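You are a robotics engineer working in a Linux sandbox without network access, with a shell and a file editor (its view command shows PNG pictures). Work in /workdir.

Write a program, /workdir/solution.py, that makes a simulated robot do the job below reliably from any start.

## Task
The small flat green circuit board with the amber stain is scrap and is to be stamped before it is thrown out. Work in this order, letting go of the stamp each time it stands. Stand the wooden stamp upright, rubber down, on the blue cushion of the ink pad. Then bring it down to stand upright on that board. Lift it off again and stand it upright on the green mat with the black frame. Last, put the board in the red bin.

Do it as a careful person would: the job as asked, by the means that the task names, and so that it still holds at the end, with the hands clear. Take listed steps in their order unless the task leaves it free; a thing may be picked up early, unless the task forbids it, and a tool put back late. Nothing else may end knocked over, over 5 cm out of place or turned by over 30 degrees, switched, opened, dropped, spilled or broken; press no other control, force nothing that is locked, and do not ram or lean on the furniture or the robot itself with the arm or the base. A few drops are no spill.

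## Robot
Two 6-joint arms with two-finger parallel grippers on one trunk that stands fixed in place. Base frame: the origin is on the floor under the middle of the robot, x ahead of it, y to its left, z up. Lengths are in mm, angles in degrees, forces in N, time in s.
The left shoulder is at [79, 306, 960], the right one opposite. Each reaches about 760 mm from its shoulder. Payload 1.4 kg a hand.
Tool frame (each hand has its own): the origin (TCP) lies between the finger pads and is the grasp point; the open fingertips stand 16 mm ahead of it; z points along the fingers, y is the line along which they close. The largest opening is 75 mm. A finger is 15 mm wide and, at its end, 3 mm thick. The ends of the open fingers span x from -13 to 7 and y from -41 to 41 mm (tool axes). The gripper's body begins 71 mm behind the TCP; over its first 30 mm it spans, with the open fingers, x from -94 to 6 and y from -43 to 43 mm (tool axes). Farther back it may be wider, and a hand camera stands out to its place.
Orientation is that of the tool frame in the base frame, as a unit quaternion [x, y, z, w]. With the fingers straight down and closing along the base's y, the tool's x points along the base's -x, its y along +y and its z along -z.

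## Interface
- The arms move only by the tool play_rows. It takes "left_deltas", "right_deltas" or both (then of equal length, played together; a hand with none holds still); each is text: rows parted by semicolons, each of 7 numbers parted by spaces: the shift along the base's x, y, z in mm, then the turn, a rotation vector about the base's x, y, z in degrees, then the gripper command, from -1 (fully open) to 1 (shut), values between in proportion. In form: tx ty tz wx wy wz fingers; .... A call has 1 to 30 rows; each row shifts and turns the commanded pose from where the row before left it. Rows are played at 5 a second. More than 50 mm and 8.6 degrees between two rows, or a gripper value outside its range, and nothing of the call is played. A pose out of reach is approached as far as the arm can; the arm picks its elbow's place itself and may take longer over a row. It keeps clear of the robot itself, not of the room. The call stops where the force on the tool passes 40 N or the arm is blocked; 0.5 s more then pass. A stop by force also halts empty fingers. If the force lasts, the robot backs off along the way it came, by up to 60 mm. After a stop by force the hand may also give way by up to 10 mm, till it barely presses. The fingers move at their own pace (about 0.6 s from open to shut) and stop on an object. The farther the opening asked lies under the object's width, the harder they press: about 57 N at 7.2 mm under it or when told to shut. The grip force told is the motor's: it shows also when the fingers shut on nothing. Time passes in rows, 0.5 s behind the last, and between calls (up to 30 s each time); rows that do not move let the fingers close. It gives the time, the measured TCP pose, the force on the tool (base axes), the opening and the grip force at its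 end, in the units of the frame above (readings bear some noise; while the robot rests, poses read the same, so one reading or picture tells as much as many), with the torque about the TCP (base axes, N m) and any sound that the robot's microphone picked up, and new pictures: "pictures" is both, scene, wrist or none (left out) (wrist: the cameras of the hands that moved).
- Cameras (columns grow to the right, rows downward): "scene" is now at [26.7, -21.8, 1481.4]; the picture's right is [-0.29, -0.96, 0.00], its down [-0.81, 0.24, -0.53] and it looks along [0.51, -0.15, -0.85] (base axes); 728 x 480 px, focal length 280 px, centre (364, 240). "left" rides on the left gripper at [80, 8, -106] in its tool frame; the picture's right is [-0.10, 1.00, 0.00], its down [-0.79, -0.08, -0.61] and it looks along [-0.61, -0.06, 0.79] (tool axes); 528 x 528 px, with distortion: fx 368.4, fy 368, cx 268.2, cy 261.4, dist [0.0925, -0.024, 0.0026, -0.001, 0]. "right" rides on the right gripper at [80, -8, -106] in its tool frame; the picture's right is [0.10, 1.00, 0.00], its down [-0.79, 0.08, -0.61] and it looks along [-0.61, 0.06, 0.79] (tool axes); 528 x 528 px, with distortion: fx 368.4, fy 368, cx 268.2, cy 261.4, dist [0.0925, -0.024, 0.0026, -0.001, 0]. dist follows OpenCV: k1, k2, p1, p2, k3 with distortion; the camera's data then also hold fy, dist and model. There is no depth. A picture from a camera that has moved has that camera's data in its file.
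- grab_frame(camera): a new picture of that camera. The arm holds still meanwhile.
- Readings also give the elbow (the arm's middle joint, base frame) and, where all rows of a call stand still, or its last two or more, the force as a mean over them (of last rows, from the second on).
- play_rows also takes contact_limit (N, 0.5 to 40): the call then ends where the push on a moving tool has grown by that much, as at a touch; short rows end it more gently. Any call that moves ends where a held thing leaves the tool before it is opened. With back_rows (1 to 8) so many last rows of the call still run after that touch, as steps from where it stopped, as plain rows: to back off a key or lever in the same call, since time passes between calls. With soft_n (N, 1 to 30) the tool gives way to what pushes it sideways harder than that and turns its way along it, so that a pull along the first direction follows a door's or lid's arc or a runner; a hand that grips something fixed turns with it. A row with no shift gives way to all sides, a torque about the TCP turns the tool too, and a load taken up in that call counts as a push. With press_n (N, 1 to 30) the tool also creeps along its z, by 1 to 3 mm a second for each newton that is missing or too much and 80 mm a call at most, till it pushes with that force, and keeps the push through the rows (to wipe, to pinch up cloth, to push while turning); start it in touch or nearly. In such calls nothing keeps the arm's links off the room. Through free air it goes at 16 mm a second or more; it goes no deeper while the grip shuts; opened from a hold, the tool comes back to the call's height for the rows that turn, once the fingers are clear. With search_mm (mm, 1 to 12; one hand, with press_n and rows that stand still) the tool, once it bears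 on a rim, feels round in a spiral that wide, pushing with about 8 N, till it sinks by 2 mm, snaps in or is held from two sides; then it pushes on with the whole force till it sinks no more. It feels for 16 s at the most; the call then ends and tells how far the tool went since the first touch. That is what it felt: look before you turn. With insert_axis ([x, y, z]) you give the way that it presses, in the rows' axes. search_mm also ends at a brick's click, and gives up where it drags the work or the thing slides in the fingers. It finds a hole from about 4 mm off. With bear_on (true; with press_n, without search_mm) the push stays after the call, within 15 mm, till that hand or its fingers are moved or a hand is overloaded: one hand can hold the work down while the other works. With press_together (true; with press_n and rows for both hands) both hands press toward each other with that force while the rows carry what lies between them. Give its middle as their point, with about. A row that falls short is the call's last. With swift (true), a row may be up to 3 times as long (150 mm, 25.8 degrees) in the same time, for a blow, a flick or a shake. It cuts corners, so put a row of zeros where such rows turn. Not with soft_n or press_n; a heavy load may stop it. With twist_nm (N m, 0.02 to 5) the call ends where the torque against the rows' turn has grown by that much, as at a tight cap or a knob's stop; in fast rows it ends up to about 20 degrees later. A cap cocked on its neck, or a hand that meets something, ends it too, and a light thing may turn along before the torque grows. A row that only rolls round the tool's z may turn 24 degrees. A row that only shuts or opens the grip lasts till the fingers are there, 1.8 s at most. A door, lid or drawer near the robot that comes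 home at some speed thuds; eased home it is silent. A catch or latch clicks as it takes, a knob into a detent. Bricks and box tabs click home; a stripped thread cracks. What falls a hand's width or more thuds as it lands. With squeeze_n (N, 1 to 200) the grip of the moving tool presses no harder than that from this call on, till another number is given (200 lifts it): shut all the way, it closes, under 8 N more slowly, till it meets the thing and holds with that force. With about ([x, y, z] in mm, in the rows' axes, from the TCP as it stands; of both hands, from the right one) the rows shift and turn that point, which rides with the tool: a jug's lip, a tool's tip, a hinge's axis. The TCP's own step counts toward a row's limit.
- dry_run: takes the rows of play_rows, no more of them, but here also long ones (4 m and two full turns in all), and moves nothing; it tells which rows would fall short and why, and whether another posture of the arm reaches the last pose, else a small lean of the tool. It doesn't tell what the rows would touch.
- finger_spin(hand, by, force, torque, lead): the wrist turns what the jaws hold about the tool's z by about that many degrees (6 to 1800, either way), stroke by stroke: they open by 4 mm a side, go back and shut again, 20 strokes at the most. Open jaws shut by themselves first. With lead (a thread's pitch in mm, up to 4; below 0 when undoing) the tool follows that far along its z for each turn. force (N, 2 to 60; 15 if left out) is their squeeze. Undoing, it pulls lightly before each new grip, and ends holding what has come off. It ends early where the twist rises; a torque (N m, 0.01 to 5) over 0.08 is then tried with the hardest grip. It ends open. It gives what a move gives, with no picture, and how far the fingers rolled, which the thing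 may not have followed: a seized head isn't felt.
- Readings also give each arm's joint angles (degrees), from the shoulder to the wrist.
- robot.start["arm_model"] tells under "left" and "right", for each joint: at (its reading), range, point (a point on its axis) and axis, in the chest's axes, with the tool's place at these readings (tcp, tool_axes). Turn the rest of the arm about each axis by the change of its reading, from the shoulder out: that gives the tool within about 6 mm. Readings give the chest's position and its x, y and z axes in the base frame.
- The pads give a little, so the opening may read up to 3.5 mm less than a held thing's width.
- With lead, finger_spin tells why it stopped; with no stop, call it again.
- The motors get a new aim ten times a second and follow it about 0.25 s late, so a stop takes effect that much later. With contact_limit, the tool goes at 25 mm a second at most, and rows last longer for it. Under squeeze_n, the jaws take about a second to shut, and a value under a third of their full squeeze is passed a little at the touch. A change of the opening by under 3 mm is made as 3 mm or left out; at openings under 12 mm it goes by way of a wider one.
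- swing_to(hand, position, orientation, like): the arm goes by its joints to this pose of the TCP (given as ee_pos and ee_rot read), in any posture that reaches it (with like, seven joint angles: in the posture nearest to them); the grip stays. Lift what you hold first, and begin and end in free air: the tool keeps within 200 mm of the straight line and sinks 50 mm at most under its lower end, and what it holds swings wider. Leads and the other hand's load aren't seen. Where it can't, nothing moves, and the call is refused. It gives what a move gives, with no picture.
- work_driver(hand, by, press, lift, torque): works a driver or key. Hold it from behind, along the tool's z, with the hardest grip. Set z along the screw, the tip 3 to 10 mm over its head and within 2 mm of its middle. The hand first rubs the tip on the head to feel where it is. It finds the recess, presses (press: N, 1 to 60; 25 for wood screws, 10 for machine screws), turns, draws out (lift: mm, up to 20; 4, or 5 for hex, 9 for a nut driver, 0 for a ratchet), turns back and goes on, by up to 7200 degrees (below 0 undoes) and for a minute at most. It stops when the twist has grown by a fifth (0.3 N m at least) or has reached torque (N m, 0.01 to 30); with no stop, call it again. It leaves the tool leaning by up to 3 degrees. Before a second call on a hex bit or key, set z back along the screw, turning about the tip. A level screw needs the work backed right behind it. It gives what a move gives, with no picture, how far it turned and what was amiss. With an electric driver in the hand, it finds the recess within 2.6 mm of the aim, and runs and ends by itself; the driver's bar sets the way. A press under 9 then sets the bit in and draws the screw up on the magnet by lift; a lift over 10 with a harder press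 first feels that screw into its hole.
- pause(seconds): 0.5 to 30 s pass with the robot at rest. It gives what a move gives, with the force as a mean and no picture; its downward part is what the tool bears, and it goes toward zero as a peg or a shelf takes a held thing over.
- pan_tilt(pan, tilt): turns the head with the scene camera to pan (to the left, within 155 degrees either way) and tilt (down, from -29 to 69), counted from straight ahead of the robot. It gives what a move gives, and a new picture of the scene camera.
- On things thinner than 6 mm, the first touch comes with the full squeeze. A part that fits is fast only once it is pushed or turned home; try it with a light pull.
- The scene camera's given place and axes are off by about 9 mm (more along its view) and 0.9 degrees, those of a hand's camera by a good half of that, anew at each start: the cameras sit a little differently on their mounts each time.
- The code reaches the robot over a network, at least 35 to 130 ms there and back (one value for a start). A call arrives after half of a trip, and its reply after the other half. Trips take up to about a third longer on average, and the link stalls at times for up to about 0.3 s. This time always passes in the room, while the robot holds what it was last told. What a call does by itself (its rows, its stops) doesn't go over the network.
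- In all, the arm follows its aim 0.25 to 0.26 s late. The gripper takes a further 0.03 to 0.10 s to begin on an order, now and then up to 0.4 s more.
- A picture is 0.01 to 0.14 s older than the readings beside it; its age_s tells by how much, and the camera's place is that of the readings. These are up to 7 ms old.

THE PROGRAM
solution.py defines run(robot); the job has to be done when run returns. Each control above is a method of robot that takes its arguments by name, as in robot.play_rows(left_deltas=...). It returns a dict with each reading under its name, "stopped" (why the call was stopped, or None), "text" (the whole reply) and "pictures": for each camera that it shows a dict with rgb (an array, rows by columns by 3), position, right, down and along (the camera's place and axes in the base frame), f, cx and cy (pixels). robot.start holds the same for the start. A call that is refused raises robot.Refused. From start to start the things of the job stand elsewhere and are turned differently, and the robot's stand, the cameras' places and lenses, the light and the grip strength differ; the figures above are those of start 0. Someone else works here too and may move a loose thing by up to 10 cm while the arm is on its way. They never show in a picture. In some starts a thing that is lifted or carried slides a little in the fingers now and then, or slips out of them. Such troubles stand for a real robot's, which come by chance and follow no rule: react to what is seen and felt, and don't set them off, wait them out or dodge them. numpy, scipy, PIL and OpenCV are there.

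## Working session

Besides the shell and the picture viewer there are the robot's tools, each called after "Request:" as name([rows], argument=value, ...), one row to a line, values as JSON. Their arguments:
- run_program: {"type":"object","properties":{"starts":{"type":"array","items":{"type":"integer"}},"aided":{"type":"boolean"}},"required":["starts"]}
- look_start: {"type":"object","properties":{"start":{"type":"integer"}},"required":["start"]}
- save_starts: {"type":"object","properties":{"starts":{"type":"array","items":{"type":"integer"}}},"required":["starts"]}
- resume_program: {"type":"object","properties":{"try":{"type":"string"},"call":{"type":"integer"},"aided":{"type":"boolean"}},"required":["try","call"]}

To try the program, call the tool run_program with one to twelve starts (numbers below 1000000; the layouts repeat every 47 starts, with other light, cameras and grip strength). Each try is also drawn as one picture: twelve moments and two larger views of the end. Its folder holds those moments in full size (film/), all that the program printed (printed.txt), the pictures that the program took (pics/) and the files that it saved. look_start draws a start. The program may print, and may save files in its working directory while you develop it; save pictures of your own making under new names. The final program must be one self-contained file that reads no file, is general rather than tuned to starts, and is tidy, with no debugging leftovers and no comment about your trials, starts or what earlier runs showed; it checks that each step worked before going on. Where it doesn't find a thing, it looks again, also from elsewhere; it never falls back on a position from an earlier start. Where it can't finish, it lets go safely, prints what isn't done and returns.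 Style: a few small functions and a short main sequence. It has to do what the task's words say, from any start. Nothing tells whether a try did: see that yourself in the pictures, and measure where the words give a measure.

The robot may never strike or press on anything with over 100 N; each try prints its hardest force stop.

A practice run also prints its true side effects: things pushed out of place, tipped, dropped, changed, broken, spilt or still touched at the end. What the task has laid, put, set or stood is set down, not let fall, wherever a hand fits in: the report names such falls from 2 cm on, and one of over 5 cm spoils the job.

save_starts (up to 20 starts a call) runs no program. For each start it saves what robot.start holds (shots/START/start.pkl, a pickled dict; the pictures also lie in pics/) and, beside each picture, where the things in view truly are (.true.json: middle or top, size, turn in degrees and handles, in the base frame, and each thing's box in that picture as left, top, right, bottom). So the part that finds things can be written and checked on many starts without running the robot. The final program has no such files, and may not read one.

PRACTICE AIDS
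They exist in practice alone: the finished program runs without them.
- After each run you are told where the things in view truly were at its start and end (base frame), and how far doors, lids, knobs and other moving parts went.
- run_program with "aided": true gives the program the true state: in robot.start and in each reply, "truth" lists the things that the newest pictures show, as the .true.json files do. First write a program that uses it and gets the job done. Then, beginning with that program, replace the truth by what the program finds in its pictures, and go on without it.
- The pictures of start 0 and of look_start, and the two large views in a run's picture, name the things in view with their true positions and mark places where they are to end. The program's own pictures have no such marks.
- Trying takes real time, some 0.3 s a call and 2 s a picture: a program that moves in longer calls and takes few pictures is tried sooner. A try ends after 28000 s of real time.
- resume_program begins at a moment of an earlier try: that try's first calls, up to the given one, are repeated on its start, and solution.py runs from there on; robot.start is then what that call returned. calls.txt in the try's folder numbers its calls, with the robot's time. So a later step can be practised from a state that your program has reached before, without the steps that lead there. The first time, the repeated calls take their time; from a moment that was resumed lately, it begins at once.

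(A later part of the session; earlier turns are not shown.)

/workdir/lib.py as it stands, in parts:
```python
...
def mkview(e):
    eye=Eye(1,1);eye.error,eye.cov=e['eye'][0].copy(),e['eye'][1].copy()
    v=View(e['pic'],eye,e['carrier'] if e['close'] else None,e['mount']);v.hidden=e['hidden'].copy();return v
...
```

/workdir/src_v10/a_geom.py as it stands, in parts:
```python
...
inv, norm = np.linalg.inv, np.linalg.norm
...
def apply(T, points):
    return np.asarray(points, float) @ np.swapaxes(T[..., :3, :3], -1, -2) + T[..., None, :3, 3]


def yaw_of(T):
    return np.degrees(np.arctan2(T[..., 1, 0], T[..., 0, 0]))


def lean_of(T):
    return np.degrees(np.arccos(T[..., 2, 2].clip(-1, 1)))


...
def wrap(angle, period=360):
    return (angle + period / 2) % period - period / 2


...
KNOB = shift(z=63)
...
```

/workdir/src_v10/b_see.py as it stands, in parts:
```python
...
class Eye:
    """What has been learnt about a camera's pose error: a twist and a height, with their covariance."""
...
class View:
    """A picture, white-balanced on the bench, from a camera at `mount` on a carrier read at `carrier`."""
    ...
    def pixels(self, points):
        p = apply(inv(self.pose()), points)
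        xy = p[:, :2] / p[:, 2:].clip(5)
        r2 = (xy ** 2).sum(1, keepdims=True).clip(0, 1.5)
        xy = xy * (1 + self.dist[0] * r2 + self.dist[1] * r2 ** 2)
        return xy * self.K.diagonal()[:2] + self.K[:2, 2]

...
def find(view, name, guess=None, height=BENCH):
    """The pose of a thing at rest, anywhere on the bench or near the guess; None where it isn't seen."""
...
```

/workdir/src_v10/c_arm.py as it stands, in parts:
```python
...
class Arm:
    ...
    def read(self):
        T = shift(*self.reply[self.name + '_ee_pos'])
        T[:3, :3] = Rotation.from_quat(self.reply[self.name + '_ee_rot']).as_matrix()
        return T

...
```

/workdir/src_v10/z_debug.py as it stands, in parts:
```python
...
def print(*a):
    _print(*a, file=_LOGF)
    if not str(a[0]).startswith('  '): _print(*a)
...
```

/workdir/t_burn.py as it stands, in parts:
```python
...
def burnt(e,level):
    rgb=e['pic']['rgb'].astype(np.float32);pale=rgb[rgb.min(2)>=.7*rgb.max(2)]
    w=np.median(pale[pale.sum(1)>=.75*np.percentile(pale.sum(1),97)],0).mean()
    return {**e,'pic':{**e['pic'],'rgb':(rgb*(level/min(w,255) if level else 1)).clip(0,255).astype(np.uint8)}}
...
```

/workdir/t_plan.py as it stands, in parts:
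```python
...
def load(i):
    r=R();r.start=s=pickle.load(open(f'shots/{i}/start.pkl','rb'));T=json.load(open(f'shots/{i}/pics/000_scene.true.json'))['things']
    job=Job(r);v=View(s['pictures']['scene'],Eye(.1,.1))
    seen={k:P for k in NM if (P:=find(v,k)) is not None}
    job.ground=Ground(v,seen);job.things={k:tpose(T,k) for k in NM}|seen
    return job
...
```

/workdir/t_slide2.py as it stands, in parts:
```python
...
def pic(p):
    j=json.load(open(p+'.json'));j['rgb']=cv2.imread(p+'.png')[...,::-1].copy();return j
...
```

```bash
cd /workdir && cat src/a_geom.py src/d_stamp.py; cat t_m.py; cat t_burn.py t_burn.sh t_dbg.py
```

```text
"""Stamp the scrap board and put it in the red bin. Lengths in mm, angles in degrees."""
from contextlib import suppress
from itertools import islice, product, repeat

import cv2
import numpy as np
from scipy.ndimage import binary_dilation, map_coordinates
from scipy.optimize import least_squares
from scipy.spatial.transform import Rotation

inv, norm = np.linalg.inv, np.linalg.norm
BENCH = 885.0
OPEN = 75.0


class Trouble(Exception):
    """A step did not work out; the job takes a new look and tries it again."""


# ---------------------------------------------------------------- poses: 4 x 4 matrices, or arrays of them

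def shift(x=0.0, y=0.0, z=0.0):
    v = np.stack(np.broadcast_arrays(x, y, z), -1)
    T = np.tile(np.eye(4), v.shape[:-1] + (1, 1))
    T[..., :3, 3] = v
    return T


def turn(x=0.0, y=0.0, z=0.0):
    """The pose of a rotation vector."""
    v = np.stack(np.broadcast_arrays(x, y, z), -1)
    T = np.tile(np.eye(4), v.shape[:-1] + (1, 1))
    T[..., :3, :3] = Rotation.from_rotvec(v.reshape(-1, 3), degrees=True).as_matrix().reshape(v.shape + (3,))
    return T


def aim(azimuth, tilt):
    """Fingers down and closing level, then tilted forward toward the azimuth; the camera trails behind."""
    return turn(z=azimuth) @ turn(y=180 - np.asarray(tilt))


def nudged(T, d):
    """T shifted by d[:3] and turned about its own origin by d[3:], both in base axes."""
    out = turn(*d[3:]) @ T
    out[..., :3, 3] = T[:3, 3] + np.transpose(d[:3])
    return out


def step(A, B):
    """The nudge that takes pose A to pose B."""
    return np.r_[B[:3, 3] - A[:3, 3], Rotation.from_matrix(B[:3, :3] @ A[:3, :3].T).as_rotvec(degrees=True)]


def apply(T, points):
    return np.asarray(points, float) @ np.swapaxes(T[..., :3, :3], -1, -2) + T[..., None, :3, 3]


def yaw_of(T):
    return np.degrees(np.arctan2(T[..., 1, 0], T[..., 0, 0]))


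def lean_of(T):
    return np.degrees(np.arccos(T[..., 2, 2].clip(-1, 1)))


def toppled(T):
    return lean_of(T) > 45


def wrap(angle, period=360):
    return (angle + period / 2) % period - period / 2


def distance(A, B):
    return norm(A[..., :2, 3] - B[..., :2, 3], axis=-1)


def agree(A, B, reach, angle=10):
    """Whether a thing seen at A, if seen at all, is still where it was at B."""
    return A is not None and distance(A, B) < reach and abs(wrap(yaw_of(A) - yaw_of(B))) < angle


def risk(margin, scale):
    """A cost that is 1 where a margin is used up, and dies away as it grows."""
    return np.exp(np.clip(-margin / scale, -50, 50))


def grid(*axes):
    """All combinations of the axes' values, as one array for each axis."""
    return np.array(list(product(*axes)), float).T


# ---------------------------------------------------------------- shapes: lists of convex parts

def box(xs, ys, zs):
    return grid(xs, ys, zs).T


def rounded(length, width, low, high, r=2.5):
    return np.vstack([box((-x, x), (-y, y), (low + dz, high - dz))
                      for x, y, dz in ((length - r, width - r, 0), (length, width - r, r), (length - r, width, r))])


def lathe(*profile):
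    a = np.radians(np.arange(0, 360, 20))
    return np.vstack([np.c_[r * np.cos(a), r * np.sin(a), z + 0 * a] for r, z in profile])


SHAPES = {
    'cushion': [box((-50.2, 50.2), (-31.2, 31.2), (14,))],
    'board': [box((-80, 80), (-50, 50), (2.4, 4))],
    'mat': [box((-120, 120), (-90, 90), (0, 3))],
    'bin': [np.vstack([box((-78, 78), (-49, 49), (0,)), box((-78,), (-49, 49), (30,)),
                       box((-19, 78), (-49, 49), (44,))]),
            box((-19, 85), (-53, 53), (41.6, 44))],
    'stamp': [rounded(31.2, 15.2, 10, 17.3),
              lathe((8.8, 17), (7, 36)),
              lathe((7, 36), (10.8, 48), (15, 56), (16, 63), (12.3, 72.4), (0, 78.8))],
}
# The stamp's wood reaches further down only till it is inked, and a white label covers most of one long side.
BLOCK = rounded(31.2, 15.6, 4, 17.3)
LABEL = box((-26, 26), (16,), (0, 15))
RUBBER = box((-30, 30), (-15, 15), (0,))
# Where the stamp may stand on a thing: half length, half width, height. On the mat, that is inside its frame.
SURFACES = {'cushion': (50, 31, 14), 'board': (80, 50, 4), 'mat': (82, 52, 3)}
# Hue range, least saturation, and the mix of channels that falls off at the thing's outline.
COLOURS = {
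    'stamp': (12, 35, 0.2, (1, 0, -1)),
    'cushion': (205, 240, 0.25, (-1, 0, 1)),
    'board': (37, 157, 0.15, (0, 1, -1)),
    'mat': (157, 195, 0.14, (-1, 1, 0)),
    'bin': (-15, 12, 0.30, (1, -1, 0)),
}
KNOB = shift(z=63)
TOPPLED = shift(z=16) @ turn(x=90)


def hand_shape(opening):
    """The two fingers and the gripper's body, in the tool frame."""
    finger = np.array([(6, 0, 16), (-2, 0, 16), (6, 3, 16), (-14, 0, 3), (7, 21, -50), (7, 0, -70),
                       (-75, 0, -60), (-75, 18, -70), (7, 21, -70)], float) + (0, opening / 2, 0)
    return [finger, finger * (1, -1, 1), box((-94, 8), (-50, 50), (-100, -61))]


# ---------------------------------------------------------------- the stamp

BACK_OFF = shift(z=-80)
LIFT = shift(z=24)


def spare(name, places):
    """How far the rubber stays inside a thing's surface, for stamp poses in that thing's frame."""
    return (SURFACES[name][:2] - abs(apply(places, RUBBER)[..., :2])).min((-1, -2))


def places_on(name):
    """Upright poses of the stamp in a thing's frame, and the risk of missing its surface with each."""
    length, width, height = SURFACES[name]
    x, y, yaw = grid((-0.4, 0, 0.4), (-0.5, -0.25, 0, 0.25, 0.5), range(0, 360, 10))
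    places = shift(x * length, y * width, height) @ turn(z=yaw)
    room = spare(name, places)
    return places[room > 7], (risk(room, 9) + np.hypot(x, y) / 4)[room > 7]


def reach_risk(arm, ground, tools):
    """The risk of reaching the stamp with these tool poses: coming in along the fingers, and lifting it."""
    ease = np.min([arm.ease(T) for T in (tools, tools @ BACK_OFF, LIFT @ tools)], 0)
    room = np.min([ground.clearance(tools @ shift(z=back), GRIPPER) for back in (0, -40, -80)], 0)
    return risk(ease, 4) + risk(room, 8)


def plan_stamp(job, name):
    """The arm, and the grip on the knob, with which the stamp is best taken and stood on the target."""
    ground, stamp, target = job.ground, job.things['stamp'], job.things[name]
    ground.stamp = None
    spin, tilt, shallow = grid(range(0, 360, 15), (*range(0, 71, 5), 73), (0, 1))
    if toppled(stamp):
        spin, tilt, shallow = grid((-97, -90, -83, 83, 90, 97), range(-70, 76, 5), (1,))
    grips = KNOB @ aim(spin, tilt) @ shift(3 - 4 * shallow, 0, 2 - 7 * shallow)
    awkward = abs(tilt) / 400 + 0.15 * shallow + risk(apply(stamp @ grips, GRIPPER)[..., 2].min(-1) - BENCH, 4)
    places, misses = places_on(name)
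    misses = misses + abs(wrap(yaw_of(target @ places) - yaw_of(stamp))) / 2000
    best = (8.0, None, None)
    for arm in job.arms:
        taking = reach_risk(arm, ground, stamp @ grips) + job.staleness(stamp @ grips) + awkward
        for i in np.argsort(taking):
            if taking[i] < best[0]:
                cost = taking[i] + (reach_risk(arm, ground, target @ places @ grips[i]) + misses).min()
                best = min(best, (cost, arm, grips[i]), key=lambda plan: plan[0])
    cost, arm, grip = best
    if arm is None:
        raise Trouble(f'no grip takes the stamp to the {name}')
    ground.stamp = stamp
    job.tried.append(stamp @ grip)
    return arm, grip


def stamp_in_hand(arm, held):
    """The stamp's pose in the tool frame, as the hand's camera shows it: it may have slid since it was gripped."""
    if not 15 < arm.width() < 40:
        arm.way_back = []
        raise Trouble('the stamp is not in the hand')
    seen = track(arm.look(at_load=True), 'stamp', arm.pose() @ held, (3.5, 3.5, 3.5, 7, 7, 9))
    held = held if seen is None else inv(arm.pose()) @ seen
    arm.load = apply(held, np.vstack([RUBBER, box((-30, 30), (-15, 15), (17,)), box((-9, 9), (-9, 9), (62,))]))
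    return held


def take_stamp(job, arm, grip):
    """Closes in on the knob by sight, grips it and lifts the stamp. Gives its pose in the tool frame."""
    stamp = job.things['stamp']
    goal, arm.opening = stamp @ grip, OPEN
    arm.travel(goal @ BACK_OFF, job.ground)
    for back, leeway in ((-40, 50), (0, 25), (0, 15), (0, 15)):
        seen = track(arm.look(), 'stamp', stamp, (30, 30, 8, 4, 4, 8))
        if not agree(seen, stamp, leeway, 20):
            raise Trouble('the stamp is not where it was')
        goal, stamp = shift(*(seen @ KNOB - stamp @ KNOB)[:3, 3]) @ goal, seen
        if norm(step(arm.pose(), goal)[:3]) < 2.5:
            break
        (arm.move if back else arm.settle)(goal @ shift(z=back))
    # The head's camera and the arm disagree about all things much as they do about the stamp.
    disagreement = shift(*(stamp - job.things['stamp'])[:2, 3])
    job.things = {name: disagreement @ T for name, T in job.things.items()}
    held = inv(arm.pose()) @ stamp
    arm.grip(0)
    arm.way_back, job.ground.stamp = [arm.command, arm.command @ BACK_OFF], None
    arm.move(LIFT @ goal, 12)
    return stamp_in_hand(arm, held)


def set_stamp(job, arm, name, held):
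    """Brings the stamp over the target, sets it down by feel, lets go and backs off."""
    places, misses = places_on(name)

    def tools(target):
        place = places[(reach_risk(arm, job.ground, target @ places @ inv(held)) + misses).argmin()]
        return shift(z=(35, 20, 0)) @ place @ inv(held)

    for _ in range(3):  # planned anew where the stamp has slid on the way
        if name == 'mat':  # so far out the arm sags, and its camera rides too low to measure anything flat
            _, over, down = shift(z=8) @ job.things[name] @ tools(job.things[name])
            arm.travel(shift(z=15) @ over @ shift(z=-15), job.ground)
        else:
            _, over, down = job.approach(arm, name, tools)
        arm.settle(over)
        place, before, held = down @ held, held, stamp_in_hand(arm, held)
        if norm(step(before, held)) < 8:
            break
    arm.touch_down(place @ inv(held))
    arm.relax()
    arm.grip(OPEN)
    job.ground.stamp = arm.pose() @ held
    arm.move(arm.pose() @ BACK_OFF)


def stands_on(job, name):
    """Whether the head's camera shows the stamp upright on the named thing."""
    job.survey('stamp', name)
    stamp = job.things['stamp']
    return lean_of(stamp) < 15 and spare(name, inv(job.things[name]) @ stamp) > -3


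def stand_stamp(job, name):
    """Takes the stamp from wherever it is and stands it on the named thing."""
    job.survey('stamp', name)
    if name == 'mat' and toppled(job.things['stamp']):  # no grip on a toppled stamp reaches that far
        stand_stamp(job, 'board')
    arm, grip = plan_stamp(job, name)
    if not arm.calibrated:
        job.calibrate(arm)
    set_stamp(job, arm, name, take_stamp(job, arm, grip))
    if not stands_on(job, name):
        raise Trouble(f'the stamp does not stand upright on the {name}')


def leave_stamp(job):
    """Makes sure that the stamp is still on the mat."""
    if not stands_on(job, 'mat'):
        stand_stamp(job, 'mat')
import sys,cv2,numpy as np
t=[]
for a in sys.argv[1:]:
    if '_start' in a: d=f'runs/{a}/pics/';continue
    im=cv2.imread(d+a+'.png')
    if 'scene' in a: im=im[130:400,210:560]
    im=cv2.resize(im,(400,400 if 'scene' not in a else 308),interpolation=cv2.INTER_CUBIC);im=np.pad(im,((0,400-len(im)),(0,0),(0,0)))
    cv2.putText(im,d.split('start')[1][:-6]+' '+a,(5,20),0,.6,(0,0,255),2);t.append(im)
while len(t)%4: t.append(t[0]*0)
cv2.imwrite('/tmp/m.png',np.vstack([np.hstack(t[k:k+4]) for k in range(0,len(t),4)]))
from lib import *
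from collections import Counter
def burnt(e,level):
    rgb=e['pic']['rgb'].astype(np.float32);pale=rgb[rgb.min(2)>=.7*rgb.max(2)]
    w=np.median(pale[pale.sum(1)>=.75*np.percentile(pale.sum(1),97)],0).mean()
    return {**e,'pic':{**e['pic'],'rgb':(rgb*(level/min(w,255) if level else 1)).clip(0,255).astype(np.uint8)}}
if __name__=='__main__':
    N,Bad=Counter(),Counter();level=int(sys.argv[2]);only=sys.argv[3:] 
    for i,e in enumerate(pickle.load(open(f'burn{sys.argv[1]}.pkl','rb'))):
        key=(e['kind'],e['name'],'hand' if e['close'] else 'head')
        if only and not set(only)<=set(key): continue
        N[key]+=1
        T=(find if e['kind']=='find' else track)(mkview(burnt(e,level)),e['name'],*e['args'])
        p=KNOB if e['name']=='stamp' else np.eye(4)
        s=None if T is None else np.r_[(T@p-e['T']@p)[:3,3],wrap(yaw_of(T)-yaw_of(e['T']),180),lean_of(T)-lean_of(e['T'])]
        lim=(5 if e['close'] else 12)
        if s is None or norm(s[:3])>lim or abs(s[3:]).max()>10: Bad[key+('none' if s is None else 'off',)]+=1;print(sys.argv[1],i,e['run'],e['n'],key,s,flush=True)
    for k in sorted(N): print('SUM',k,N[k],Bad[k+('none',)],Bad[k+('off',)])
export OMP_NUM_THREADS=1 OPENBLAS_NUM_THREADS=1
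python t_burn.py 0 $@ > /tmp/s0.txt 2>&1 & python t_burn.py 1 $@ > /tmp/s1.txt 2>&1; wait
cat /tmp/s0.txt /tmp/s1.txt | grep SUM | awk '{k=$2$3$4;n[k]+=$5;a[k]+=$6;b[k]+=$7}END{for(k in n)print k,n[k],"none",a[k],"off",b[k]}' | sort; grep -h Error /tmp/s[01].txt
exec(open('t_slide2.py').read().split("if __name__")[0])
d=f'runs/{sys.argv[1]}/pics/';tiles=[]
for n in sys.argv[2:]:
    P=pic(d+n+'_scene');v=View(P,Eye(.1,.1));job=Job.__new__(Job);job.things={};job.find_all(v)
    print(n,{k:(T[:3,3].round(),int(lean_of(T))) for k,T in job.things.items()})
    m=v.coloured('stamp');ys,xs=np.nonzero(m)
    c=job.things.get('stamp',job.things.get('mat'))
    if len(tiles)==0: first=None
    pts=[(685,-106,925)] if int(n)>150 else [(470,-194,925)] if int(n)>100 else [(460,132,935)]
    u,w=v.pixels(np.array(pts))[0].astype(int)
    raw=cv2.resize(P['rgb'][w-25:w+25,u-25:u+25],(250,250),interpolation=cv2.INTER_NEAREST)
    mm=cv2.resize(m[w-25:w+25,u-25:u+25].astype(np.uint8),(250,250),interpolation=cv2.INTER_NEAREST)
    o=raw.copy();cv2.drawContours(o,cv2.findContours(mm,cv2.RETR_LIST,cv2.CHAIN_APPROX_NONE)[0],-1,(255,0,255),1);cv2.putText(o,n,(3,15),0,.5,(255,0,0),1)
    tiles.append(np.vstack([raw,o]))
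cv2.imwrite('/tmp/m.png',np.hstack(tiles)[...,::-1])
```

```bash
cd /workdir && sed -n 165,215p runs/053_start2046/calls.txt | tr '\n' '|' ; echo; sed -n 245,280p runs/053_start2046/calls.txt | tr '\n' '|'; python t_m.py 053_start2046 169_scene 180_right 193_right 198_right 210_right 214_right 217_right 228_scene 229_scene 239_right 242_right 246_scene 252_scene 255_right 258_right 283_scene
```

```text
165 277.1 s grab_frame|166 279.1 s dry_run|167 281.8 s play_rows|168 282.7 s play_rows|169 283.7 s play_rows|170 283.7 s grab_frame|171 285.7 s play_rows|172 287.1 s play_rows|173 288.2 s play_rows|174 289.2 s play_rows|175 290.7 s play_rows|176 291.9 s play_rows|177 293.4 s play_rows|178 294.8 s play_rows|179 294.9 s dry_run|180 297.6 s play_rows|181 297.7 s grab_frame|182 299.6 s dry_run|183 303.9 s play_rows|184 303.9 s grab_frame|185 304.6 s dry_run|186 305.9 s play_rows|187 305.9 s grab_frame|188 307.6 s play_rows|189 308.3 s play_rows|190 310.3 s play_rows|191 312.2 s play_rows|192 313.6 s play_rows|193 315.3 s play_rows|194 315.4 s dry_run|195 322.0 s play_rows|196 323.3 s play_rows|197 324.4 s pan_tilt|198 325.5 s pan_tilt|199 330.4 s dry_run|200 334.5 s play_rows|201 334.6 s grab_frame|202 335.2 s dry_run|203 338.0 s play_rows|204 338.0 s grab_frame|205 339.6 s dry_run|206 345.3 s play_rows|207 345.4 s grab_frame|208 345.7 s dry_run|209 347.5 s play_rows|210 347.5 s grab_frame|211 349.2 s play_rows|212 350.1 s play_rows|213 351.1 s play_rows|214 352.1 s pan_tilt|215 354.9 s play_rows|
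245 396.9 s play_rows|246 397.0 s dry_run|247 403.6 s play_rows|248 406.5 s play_rows|249 407.6 s pan_tilt|250 408.7 s pan_tilt|
```

View /tmp/m.png

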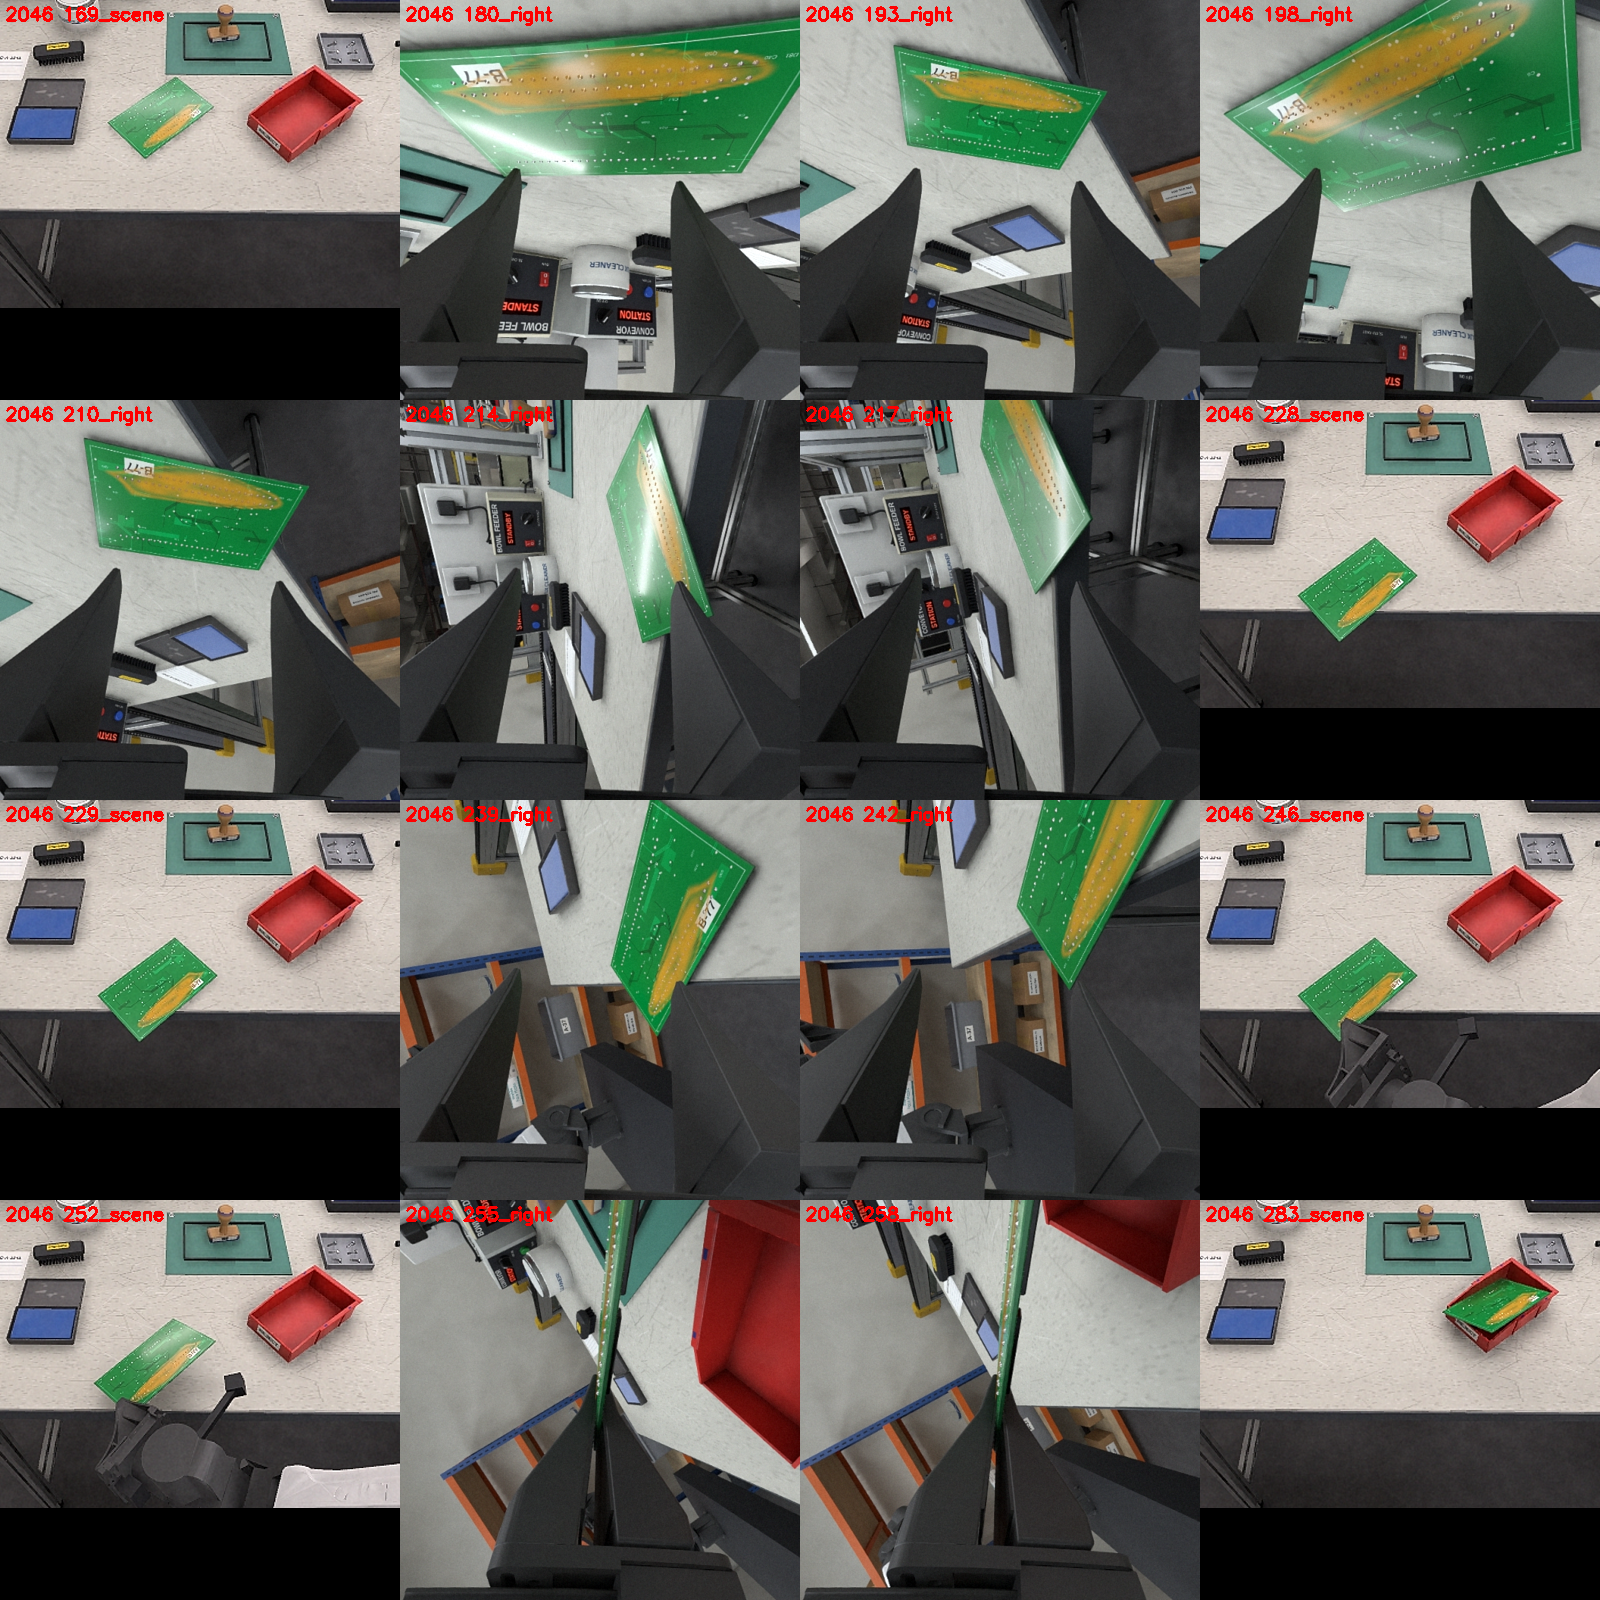

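```bash
cd /workdir && cat lib.py | head -40; cat t_burnshow.py; cat t_mkburn.py
```

```text
import sys,pickle,json,time,glob
exec(''.join(open(f'/workdir/src/{f}.py').read() for f in ('a_geom','b_see','c_arm','d_stamp','e_board')))
np.set_printoptions(precision=1,suppress=True,linewidth=200)
def logs(d): return pickle.load(open(f'/workdir/runs/{d}/views.pkl','rb'))
def mkview(e):
    eye=Eye(1,1);eye.error,eye.cov=e['eye'][0].copy(),e['eye'][1].copy()
    v=View(e['pic'],eye,e['carrier'] if e['close'] else None,e['mount']);v.hidden=e['hidden'].copy();return v
def tpose(t,k):
    return shift(*t.get('top',t.get('centre'))[:2],t['foot_top_z'][0] if k=='stamp' else BENCH)@turn(z=t['yaw'])@shift(x=-3.5*(k=='bin'))
def overlay(v,name,T=None,rays=None):
    im=(v.rgb.clip(0,1.27)*200).astype(np.uint8)[...,::-1].copy()
    for m,c in ((v.hidden,(0,255,255)),(v.coloured(name),(255,0,255)),(None if T is None else v.draw(SHAPES[name],T),(255,0,0))):
        if m is not None: cv2.drawContours(im,cv2.findContours(m.astype(np.uint8),cv2.RETR_LIST,1)[0],-1,c,1)
    if rays is not None:
        for u in v.pixels(apply(v.pose(),np.c_[rays,np.ones(len(rays))]*100)): cv2.circle(im,tuple(u.round().astype(int)),1,(0,0,255),-1)
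    return im
from t_burn import *
import ast,re
level=int(sys.argv[1]);tiles=[]
for h in (0,1):
    S=pickle.load(open(f'burn{h}.pkl','rb'))
    for l in open(f'/tmp/s{h}.txt'):
        if l.startswith('SUM') or not all(a in l for a in sys.argv[2:]): continue
        i=int(l.split()[1]);e=burnt(S[i],level);v=mkview(e);k=e['name']
        u,w=v.pixels(apply(e['T'],[(0,0,35*(k=='stamp'))]))[0].astype(int);r=(36 if k=='stamp' else 72)*(4 if e['close'] else 1)
        c=lambda im,ip:cv2.resize(np.pad(im,((400,400),(400,400))+((0,0),)*(im.ndim-2))[w+400-r:w+400+r,u+400-r:u+400+r],(216,216),interpolation=ip)
        im=c(e['pic']['rgb'],cv2.INTER_NEAREST)
        cv2.drawContours(im,cv2.findContours(c(v.coloured(k).astype(np.uint8),cv2.INTER_NEAREST),cv2.RETR_LIST,1)[0],-1,(255,0,255),1)
        cv2.putText(im,f"{h}/{i} {e['run'][9:]} {e['kind']} {k}",(2,12),0,.42,(255,0,0),1);cv2.putText(im,'None' if 'None' in l else 'off',(2,210),0,.42,(255,0,0),1);tiles.append(im)
while len(tiles)%7: tiles.append(tiles[0]*0)
cv2.imwrite('/tmp/m.png',np.vstack([np.hstack(tiles[k:k+7]) for k in range(0,len(tiles),7)])[...,::-1])
from lib import *
rng=np.random.default_rng(0);S=[]
for d in sorted(glob.glob('runs/03[568]*')+glob.glob('runs/040*')):
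    try:L=logs(d[5:])
    except Exception: continue
    seen=set()
    for e in L:
        if e['T'] is None: continue
        k=e['name'];key=(e['kind'],k,e['close'],e['close'] and e['n'],None if e['close'] else str(e['truth']['stamp']['centre']))
        if key in seen: continue
        seen.add(key)
        keep=1 if (k=='stamp' and not e['close'] and e['kind']=='find') else .22
        if rng.random()<keep: S.append({**e,'run':d[5:]})
print(len(S));pickle.dump(S[0::2],open('burn0.pkl','wb'));pickle.dump(S[1::2],open('burn1.pkl','wb'))
```

```bash
cd /workdir && export OMP_NUM_THREADS=1 OPENBLAS_NUM_THREADS=1 && cat t_slide2.py | head -20; ls runs/053_start2047/pics | grep scene.png | tr '\n' ' '; python t_dbg.py 053_start2047 063 116 160 161 162 245 247
```

```text
import sys,json,pickle,glob
exec(''.join(open(f'src/{n}.py').read() for n in 'a_geom b_see c_arm d_stamp e_board'.split()))
np.set_printoptions(precision=1,suppress=True,linewidth=200)
def pic(p):
    j=json.load(open(p+'.json'));j['rgb']=cv2.imread(p+'.png')[...,::-1].copy();return j
class R: start=pickle.load(open('shots/1000/start.pkl','rb'))
def job_of(p,true_board=None):
    job=Job(R);P=pic(p);v=View(P,Eye(.1,.1));job.find_all(v)
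    if true_board is not None:
        P['position']=np.array(P['position'])+np.r_[np.array(true_board)-job.things['board'][:2,3],0];job.things={};v=View(P,Eye(.1,.1));job.find_all(v)
    job.ground=Ground(v,job.things);job.ground.stamp=job.things.get('stamp');return job,v
if __name__=='__main__':
    job,v=job_of('runs/049_start2007/pics/177_scene',(477,-1))
    b=job.things['board'];print(job.ground.edge,b[:2,3],yaw_of(b))
    g,goal=plan_board(job,job.arms[1],b,.3);print(goal[:2,3],yaw_of(goal))
    im=np.dstack([job.ground.heights*5]*3).clip(0,255).astype(np.uint8);im=cv2.resize(im,None,fx=5,fy=5,interpolation=cv2.INTER_NEAREST)
    for T,c in ((b,(0,255,0)),(goal,(0,0,255)),(shift(x=30)@goal,(0,255,255))):
        p=apply(T,[(-80,-50,0),(80,-50,0),(80,50,0),(-80,50,0)]);cv2.polylines(im,[np.int32(np.c_[p[:,1]+900,p[:,0]])],True,c,1)
    cv2.imwrite('/tmp/m.png',im[200:800,500:1300][::-1,::-1])
000_scene.png 007_scene.png 022_scene.png 023_scene.png 063_scene.png 064_scene.png 065_scene.png 066_scene.png 116_scene.png 117_scene.png 118_scene.png 119_scene.png 160_scene.png 161_scene.png 162_scene.png 163_scene.png 164_scene.png 216_scene.png 222_scene.png 244_scene.png 245_scene.png 246_scene.png 247_scene.png 248_scene.png 249_scene.png 264_scene.png 265_scene.png 266_scene.png 267_scene.png 268_scene.png 285_scene.png 286_scene.png 287_scene.png 063 {'cushion': (array([453., 123., 885.]), 0), 'board': (array([ 467., -195.,  885.]), 0), 'mat': (array([ 680., -106.,  885.]), 0), 'bin': (array([ 466., -397.,  885.]), 0)}
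116 {'cushion': (array([452., 123., 885.]), 0), 'board': (array([ 467., -195.,  885.]), 0), 'mat': (array([680., -98., 885.]), 0), 'bin': (array([ 467., -397.,  885.]), 0)}
160 {'cushion': (array([452., 123., 885.]), 0), 'board': (array([ 467., -192.,  885.]), 0), 'mat': (array([ 681., -106.,  885.]), 0), 'bin': (array([ 466., -396.,  885.]), 0)}
161 {'cushion': (array([454., 129., 885.]), 0), 'board': (array([ 468., -188.,  885.]), 0), 'mat': (array([683., -95., 885.]), 0), 'bin': (array([ 468., -396.,  885.]), 0)}
162 {'cushion': (array([452., 118., 885.]), 0), 'board': (array([ 466., -198.,  885.]), 0), 'mat': (array([ 680., -110.,  885.]), 0), 'bin': (array([ 465., -400.,  885.]), 0), 'stamp': (array([ 669., -111.,  888.]), 0)}
245 {'cushion': (array([452., 123., 885.]), 0), 'board': (array([ 503., -433.,  885.]), 0), 'mat': (array([ 681., -106.,  885.]), 0), 'bin': (array([ 473., -410.,  885.]), 0)}
247 {'cushion': (array([452., 117., 885.]), 0), 'board': (array([ 503., -434.,  885.]), 0), 'mat': (array([ 680., -111.,  885.]), 0)}
```

View /tmp/m.png

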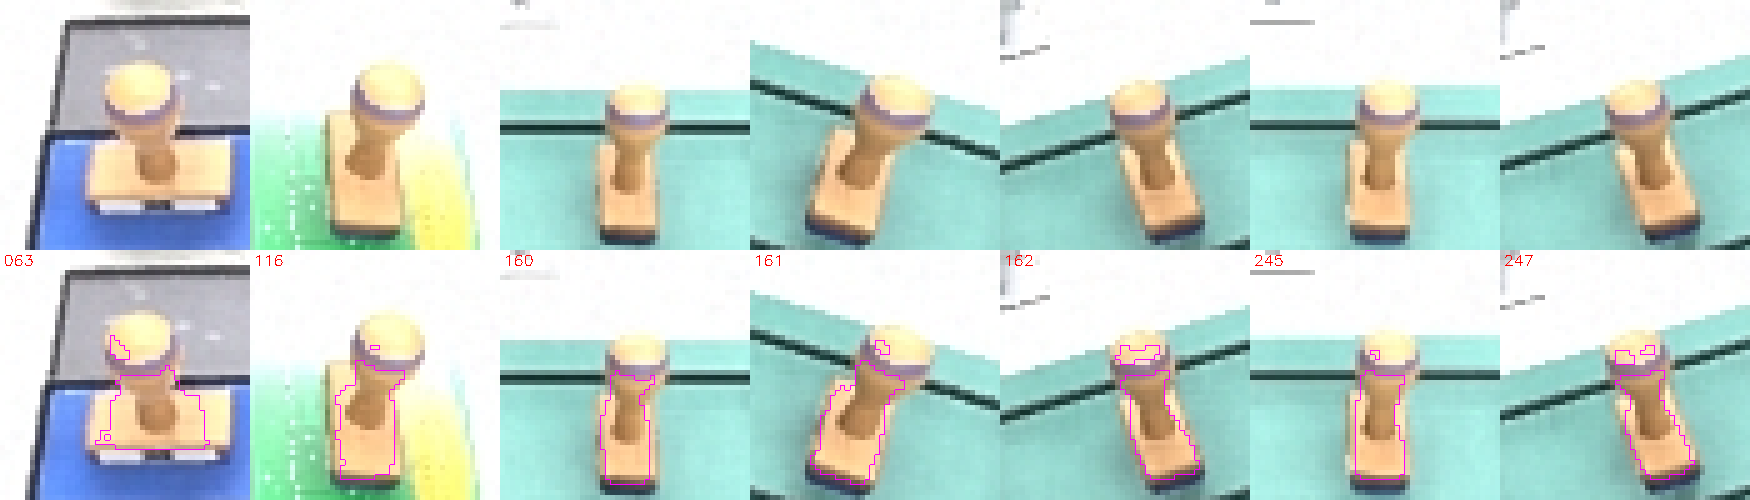

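```bash
cd /workdir && export OMP_NUM_THREADS=1 OPENBLAS_NUM_THREADS=1 && cat > t_tmp.py <<'E'
exec(open('t_slide2.py').read().split("if __name__")[0])
d='runs/053_start2047/pics/'
for n,pt,spots in (('116',(470,-194,925),dict(top=(27,16),top2=(25,18),top3=(31,17),block=(22,39),blockrim=(17,33),stain=(40,44),stain2=(37,38),stain3=(34,44),stain4=(38,33),green=(12,44),glare=(14,22))),('063',(460,132,935),dict(top=(28,16),top2=(25,18),top3=(32,18),block=(22,34),block2=(42,34),rim=(19,34),rim2=(45,34),lid=(12,12))),('160',(685,-106,925),dict(top=(27,20),top2=(24,21),top3=(30,21),block=(25,41),rim=(21,36),mat=(40,40)))):
    P=pic(d+n+'_scene');v=View(P,Eye(.1,.1));u,w=v.pixels(np.array([pt]))[0].astype(int)
    for k,(a,b) in spots.items():
        y,x=w-25+b,u-25+a;print(n,k,P['rgb'][y,x],v.rgb[y,x].round(2).tolist(),v.hsv[y,x].round(2).tolist(),v.burnt[y,x])
E
python t_tmp.py | sed -E 's/([0-9]\.[0-9]{2})[0-9]+/\1/g'
```

```text
116 top [255 254 199] [1.0, 1.0, 0.79] [59.75, 0.20, 1.0] True
116 top2 [255 239 176] [1.0, 0.93, 0.69] [46.70, 0.30, 1.0] True
116 top3 [255 254 187] [1.0, 0.99, 0.74] [57.63, 0.25, 1.0] True
116 block [255 209 152] [1.0, 0.81, 0.60] [33.70, 0.40, 1.0] True
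116 blockrim [255 221 168] [0.94, 0.82, 0.62] [36.95, 0.34, 0.94] False
116 stain [255 255 137] [1.0, 1.0, 0.54] [60.56, 0.46, 1.0] True
116 stain2 [255 255 173] [1.0, 1.0, 0.68] [60.65, 0.31, 1.0] True
116 stain3 [255 250 133] [0.99, 0.98, 0.54] [58.40, 0.46, 0.99] True
116 stain4 [255 255 194] [1.0, 1.0, 0.75] [60.90, 0.23, 1.0] True
116 green [113 205 143] [0.44, 0.81, 0.56] [140.11, 0.43, 0.81] False
116 glare [250 252 244] [0.97, 0.98, 0.93] [75.13, 0.03, 0.98] True
063 top [255 255 199] [1.0, 1.0, 0.77] [60.56, 0.21, 1.0] True
063 top2 [255 236 165] [1.0, 0.93, 0.66] [47.86, 0.34, 1.0] True
063 top3 [255 244 188] [0.99, 0.94, 0.76] [49.56, 0.23, 0.99] True
063 block [255 229 174] [1.0, 0.89, 0.68] [41.20, 0.31, 1.0] True
063 block2 [255 242 188] [1.0, 0.94, 0.74] [48.38, 0.25, 1.0] True
063 rim [255 232 191] [0.99, 0.89, 0.75] [37.75, 0.23, 0.99] True
063 rim2 [254 242 212] [0.89, 0.87, 0.77] [44.86, 0.12, 0.89] False
063 lid [78 79 83] [0.47, 0.47, 0.5] [236.00, 0.03, 0.5] False
160 top [254 246 187] [0.99, 0.97, 0.75] [53.65, 0.25, 0.99] True
160 top2 [249 217 172] [0.94, 0.83, 0.68] [34.24, 0.27, 0.94] False
160 top3 [255 248 197] [0.99, 0.95, 0.79] [50.15, 0.20, 0.99] True
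160 block [255 211 157] [1.0, 0.81, 0.61] [32.68, 0.38, 1.0] True
160 rim [244 199 155] [0.89, 0.73, 0.56] [29.87, 0.36, 0.89] False
160 mat [167 234 225] [0.66, 0.92, 0.89] [173.69, 0.28, 0.92] False
```

```bash
cd /workdir && export OMP_NUM_THREADS=1 OPENBLAS_NUM_THREADS=1 && cat > t_var.py <<'E'
import os
from t_burn import *
import lib
VAR=os.environ.get('VAR','0').split(',')
G=lib.find.__globals__
def init(self, picture, eye, carrier=None, mount=np.eye(4), _o=View.__init__):
    _o(self,picture,eye,carrier,mount)
    rgb = cv2.GaussianBlur(picture['rgb'].astype(np.float32), (0, 0), 0.7)
    pale = rgb[rgb.min(2) >= 0.7 * rgb.max(2)]
    white = np.median(pale[pale.sum(1) >= 0.75 * np.percentile(pale.sum(1), 97)], 0).clip(1)
    self.glaring=white.max()>245
    if 'old' in VAR:
        self.rgb=rgb/white;self.hsv=cv2.cvtColor(self.rgb, cv2.COLOR_RGB2HSV)
def coloured(self,name,_o=View.coloured):
    m=_o(self,name)
    if name!='stamp' or not self.glaring or not ({'all','near'}&set(VAR)): return m
    h,s,v=cv2.split(self.hsv)
    maybe=(v>0.9)&(h>12)&(h<62)&(s>float(os.environ.get('S0',.15)))&(s<float(os.environ.get('S1',.42)))
    if 'near' in VAR:
        sure=cv2.morphologyEx(np.uint8(m),cv2.MORPH_OPEN,np.ones((3,3)))
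        r=(40 if self.close else 8)*float(os.environ.get('R',1))
        maybe&=cv2.distanceTransform(1-sure,cv2.DIST_L2,3)<r
    return cv2.medianBlur(np.uint8(m|maybe),3)>0
View.__init__=init;View.coloured=coloured
if __name__=='__main__':
    N,Bad=Counter(),Counter();level=int(sys.argv[2]);only=sys.argv[3:]
    for i,e in enumerate(pickle.load(open(f'burn{sys.argv[1]}.pkl','rb'))):
        key=(e['kind'],e['name'],'hand' if e['close'] else 'head')
        if only and not set(only)<=set(key): continue
        N[key]+=1
        T=(find if e['kind']=='find' else track)(mkview(burnt(e,level)),e['name'],*e['args'])
        p=KNOB if e['name']=='stamp' else np.eye(4)
        s=None if T is None else np.r_[(T@p-e['T']@p)[:3,3],wrap(yaw_of(T)-yaw_of(e['T']),180),lean_of(T)-lean_of(e['T'])]
        lim=(5 if e['close'] else 12)
        if s is None or norm(s[:3])>lim or abs(s[3:]).max()>10: Bad[key+('none' if s is None else 'off',)]+=1;print(sys.argv[1],i,e['run'],e['n'],key,s,flush=True)
    for k in sorted(N): print('SUM',k,N[k],Bad[k+('none',)],Bad[k+('off',)])
E
sed 's/t_burn.py/t_var.py/g' t_burn.sh > t_var.sh
for V in new,near new,all; do echo $V; VAR=$V sh t_var.sh 300 head stamp; cat /tmp/s0.txt /tmp/s1.txt | grep -v SUM > /tmp/res_$V.txt; done
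```

```text
new,near
('find','stamp','head') 136 none 8 off 1
('track','stamp','head') 32 none 5 off 0
new,all
('find','stamp','head') 136 none 10 off 2
('track','stamp','head') 32 none 4 off 0
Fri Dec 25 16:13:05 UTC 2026
```

```bash
cd /workdir && export OMP_NUM_THREADS=1 OPENBLAS_NUM_THREADS=1 && cat /tmp/res_new,near.txt | cut -c1-150; grep '^0' /tmp/res_new,near.txt > /tmp/s0.txt; grep '^1' /tmp/res_new,near.txt > /tmp/s1.txt; sed 's/from t_burn import/from t_var import/' t_burnshow.py > t_varshow.py; VAR=new,near python t_varshow.py 300
```

```text
0 77 036_start111 103 ('track', 'stamp', 'head') None
0 79 036_start111 137 ('find', 'stamp', 'head') None
0 242 040_start134 5 ('track', 'stamp', 'head') None
0 244 040_start134 55 ('find', 'stamp', 'head') None
0 245 040_start134 55 ('track', 'stamp', 'head') None
0 248 040_start134 88 ('track', 'stamp', 'head') None
0 250 040_start134 125 ('find', 'stamp', 'head') None
0 251 040_start134 125 ('track', 'stamp', 'head') None
0 260 040_start96 5 ('find', 'stamp', 'head') [ -2.2  -0.2   0.6 -12.   -0.3]
1 43 035_start107 5 ('find', 'stamp', 'head') None
1 45 035_start107 58 ('find', 'stamp', 'head') None
1 47 035_start107 106 ('find', 'stamp', 'head') None
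1 240 040_start134 5 ('find', 'stamp', 'head') None
1 246 040_start134 88 ('find', 'stamp', 'head') None
```

View /tmp/m.png

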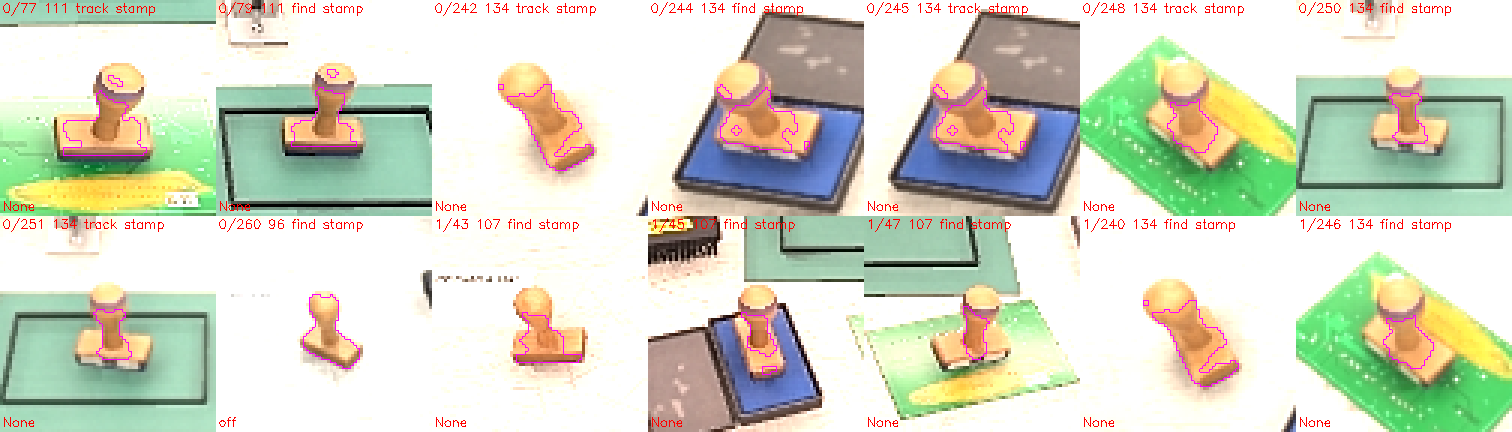

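```bash
cd /workdir && export OMP_NUM_THREADS=1 OPENBLAS_NUM_THREADS=1 && sed -i 's/maybe=(v>0.9)&/maybe=self.red\&/; s/    self.glaring=white.max()>245/    self.glaring=white.max()>245;self.red=rgb[...,0]>float(os.environ.get("RED",235))/' t_var.py; for V in new,near old,near; do echo $V; VAR=$V sh t_var.sh 300 head stamp; cat /tmp/s0.txt /tmp/s1.txt | grep -v SUM | tee /tmp/res_$V.txt | cut -c1-130; done
```

```text
new,near
('find','stamp','head') 136 none 4 off 1
('track','stamp','head') 32 none 2 off 0
0 248 040_start134 88 ('track', 'stamp', 'head') None
0 250 040_start134 125 ('find', 'stamp', 'head') None
0 251 040_start134 125 ('track', 'stamp', 'head') None
0 260 040_start96 5 ('find', 'stamp', 'head') [ -2.2  -0.2   0.6 -12.   -0.3]
1 45 035_start107 58 ('find', 'stamp', 'head') None
1 47 035_start107 106 ('find', 'stamp', 'head') None
1 246 040_start134 88 ('find', 'stamp', 'head') None
old,near
Still running in the background as job /tmp/bash_jobs.1000/0a1c39418c03 (pid 24071).
```

```bash
cat /tmp/bash_jobs.1000/0a1c39418c03/stdout | tail -22; cd /workdir && export OMP_NUM_THREADS=1 OPENBLAS_NUM_THREADS=1; grep '^0' /tmp/res_new,near.txt > /tmp/s0.txt; grep '^1' /tmp/res_new,near.txt > /tmp/s1.txt; VAR=new,near python t_varshow.py 300; cat > t_tmp.py <<'E'
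from t_var import *
for h,i in ((0,250),(1,45),(1,246)):
    e=burnt(pickle.load(open(f'burn{h}.pkl','rb'))[i],300);v=mkview(e)
    for p in ((0,0,78),(22,0,17),(-22,0,17),(0,0,30)):
        u,w=v.pixels(apply(e['T'],[p]))[0].round().astype(int);print(h,i,p,e['pic']['rgb'][w,u],np.round(v.hsv[w,u].astype(float),2).tolist())
E
VAR=new,near python t_tmp.py
```

```text
('track','stamp','head') 32 none 2 off 0
0 248 040_start134 88 ('track', 'stamp', 'head') None
0 250 040_start134 125 ('find', 'stamp', 'head') None
0 251 040_start134 125 ('track', 'stamp', 'head') None
0 260 040_start96 5 ('find', 'stamp', 'head') [ -2.2  -0.2   0.6 -12.   -0.3]
1 45 035_start107 58 ('find', 'stamp', 'head') None
1 47 035_start107 106 ('find', 'stamp', 'head') None
1 246 040_start134 88 ('find', 'stamp', 'head') None
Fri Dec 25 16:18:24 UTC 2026
old,near
('find','stamp','head') 136 none 5 off 3
('track','stamp','head') 32 none 1 off 0
0 62 036_start109 88 ('find', 'stamp', 'head') [-3.8  1.5  3.5 85.8 -1.9]
0 217 040_start130 139 ('find', 'stamp', 'head') None
0 234 040_start133 5 ('find', 'stamp', 'head') None
0 235 040_start133 54 ('find', 'stamp', 'head') None
0 236 040_start133 107 ('find', 'stamp', 'head') None
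0 238 040_start133 139 ('find', 'stamp', 'head') None
0 260 040_start96 5 ('find', 'stamp', 'head') [ -2.9  -0.6   1.9 -10.6   0. ]
1 209 040_start129 90 ('find', 'stamp', 'head') [-1.3  0.5  1.6 26.   1.6]
1 237 040_start133 107 ('track', 'stamp', 'head') None
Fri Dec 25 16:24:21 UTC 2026
0 250 (0, 0, 78) [255 251 183] [93.42, 0.17, 0.99]
0 250 (22, 0, 17) [255 217 144] [52.21, 0.27, 0.89]
0 250 (-22, 0, 17) [255 228 155] [60.17, 0.24, 0.9]
0 250 (0, 0, 30) [185 124  69] [32.09, 0.51, 0.66]
1 45 (0, 0, 78) [255 241 167] [83.02, 0.22, 0.94]
1 45 (22, 0, 17) [203 126  77] [28.42, 0.46, 0.7]
1 45 (-22, 0, 17) [255 196 126] [45.62, 0.34, 0.86]
1 45 (0, 0, 30) [191 117  72] [28.14, 0.49, 0.66]
1 246 (0, 0, 78) [255 248 167] [81.26, 0.24, 0.98]
1 246 (22, 0, 17) [253 181 117] [36.61, 0.34, 0.84]
1 246 (-22, 0, 17) [255 210 134] [46.46, 0.34, 0.89]
1 246 (0, 0, 30) [219 158  95] [33.81, 0.45, 0.77]
```

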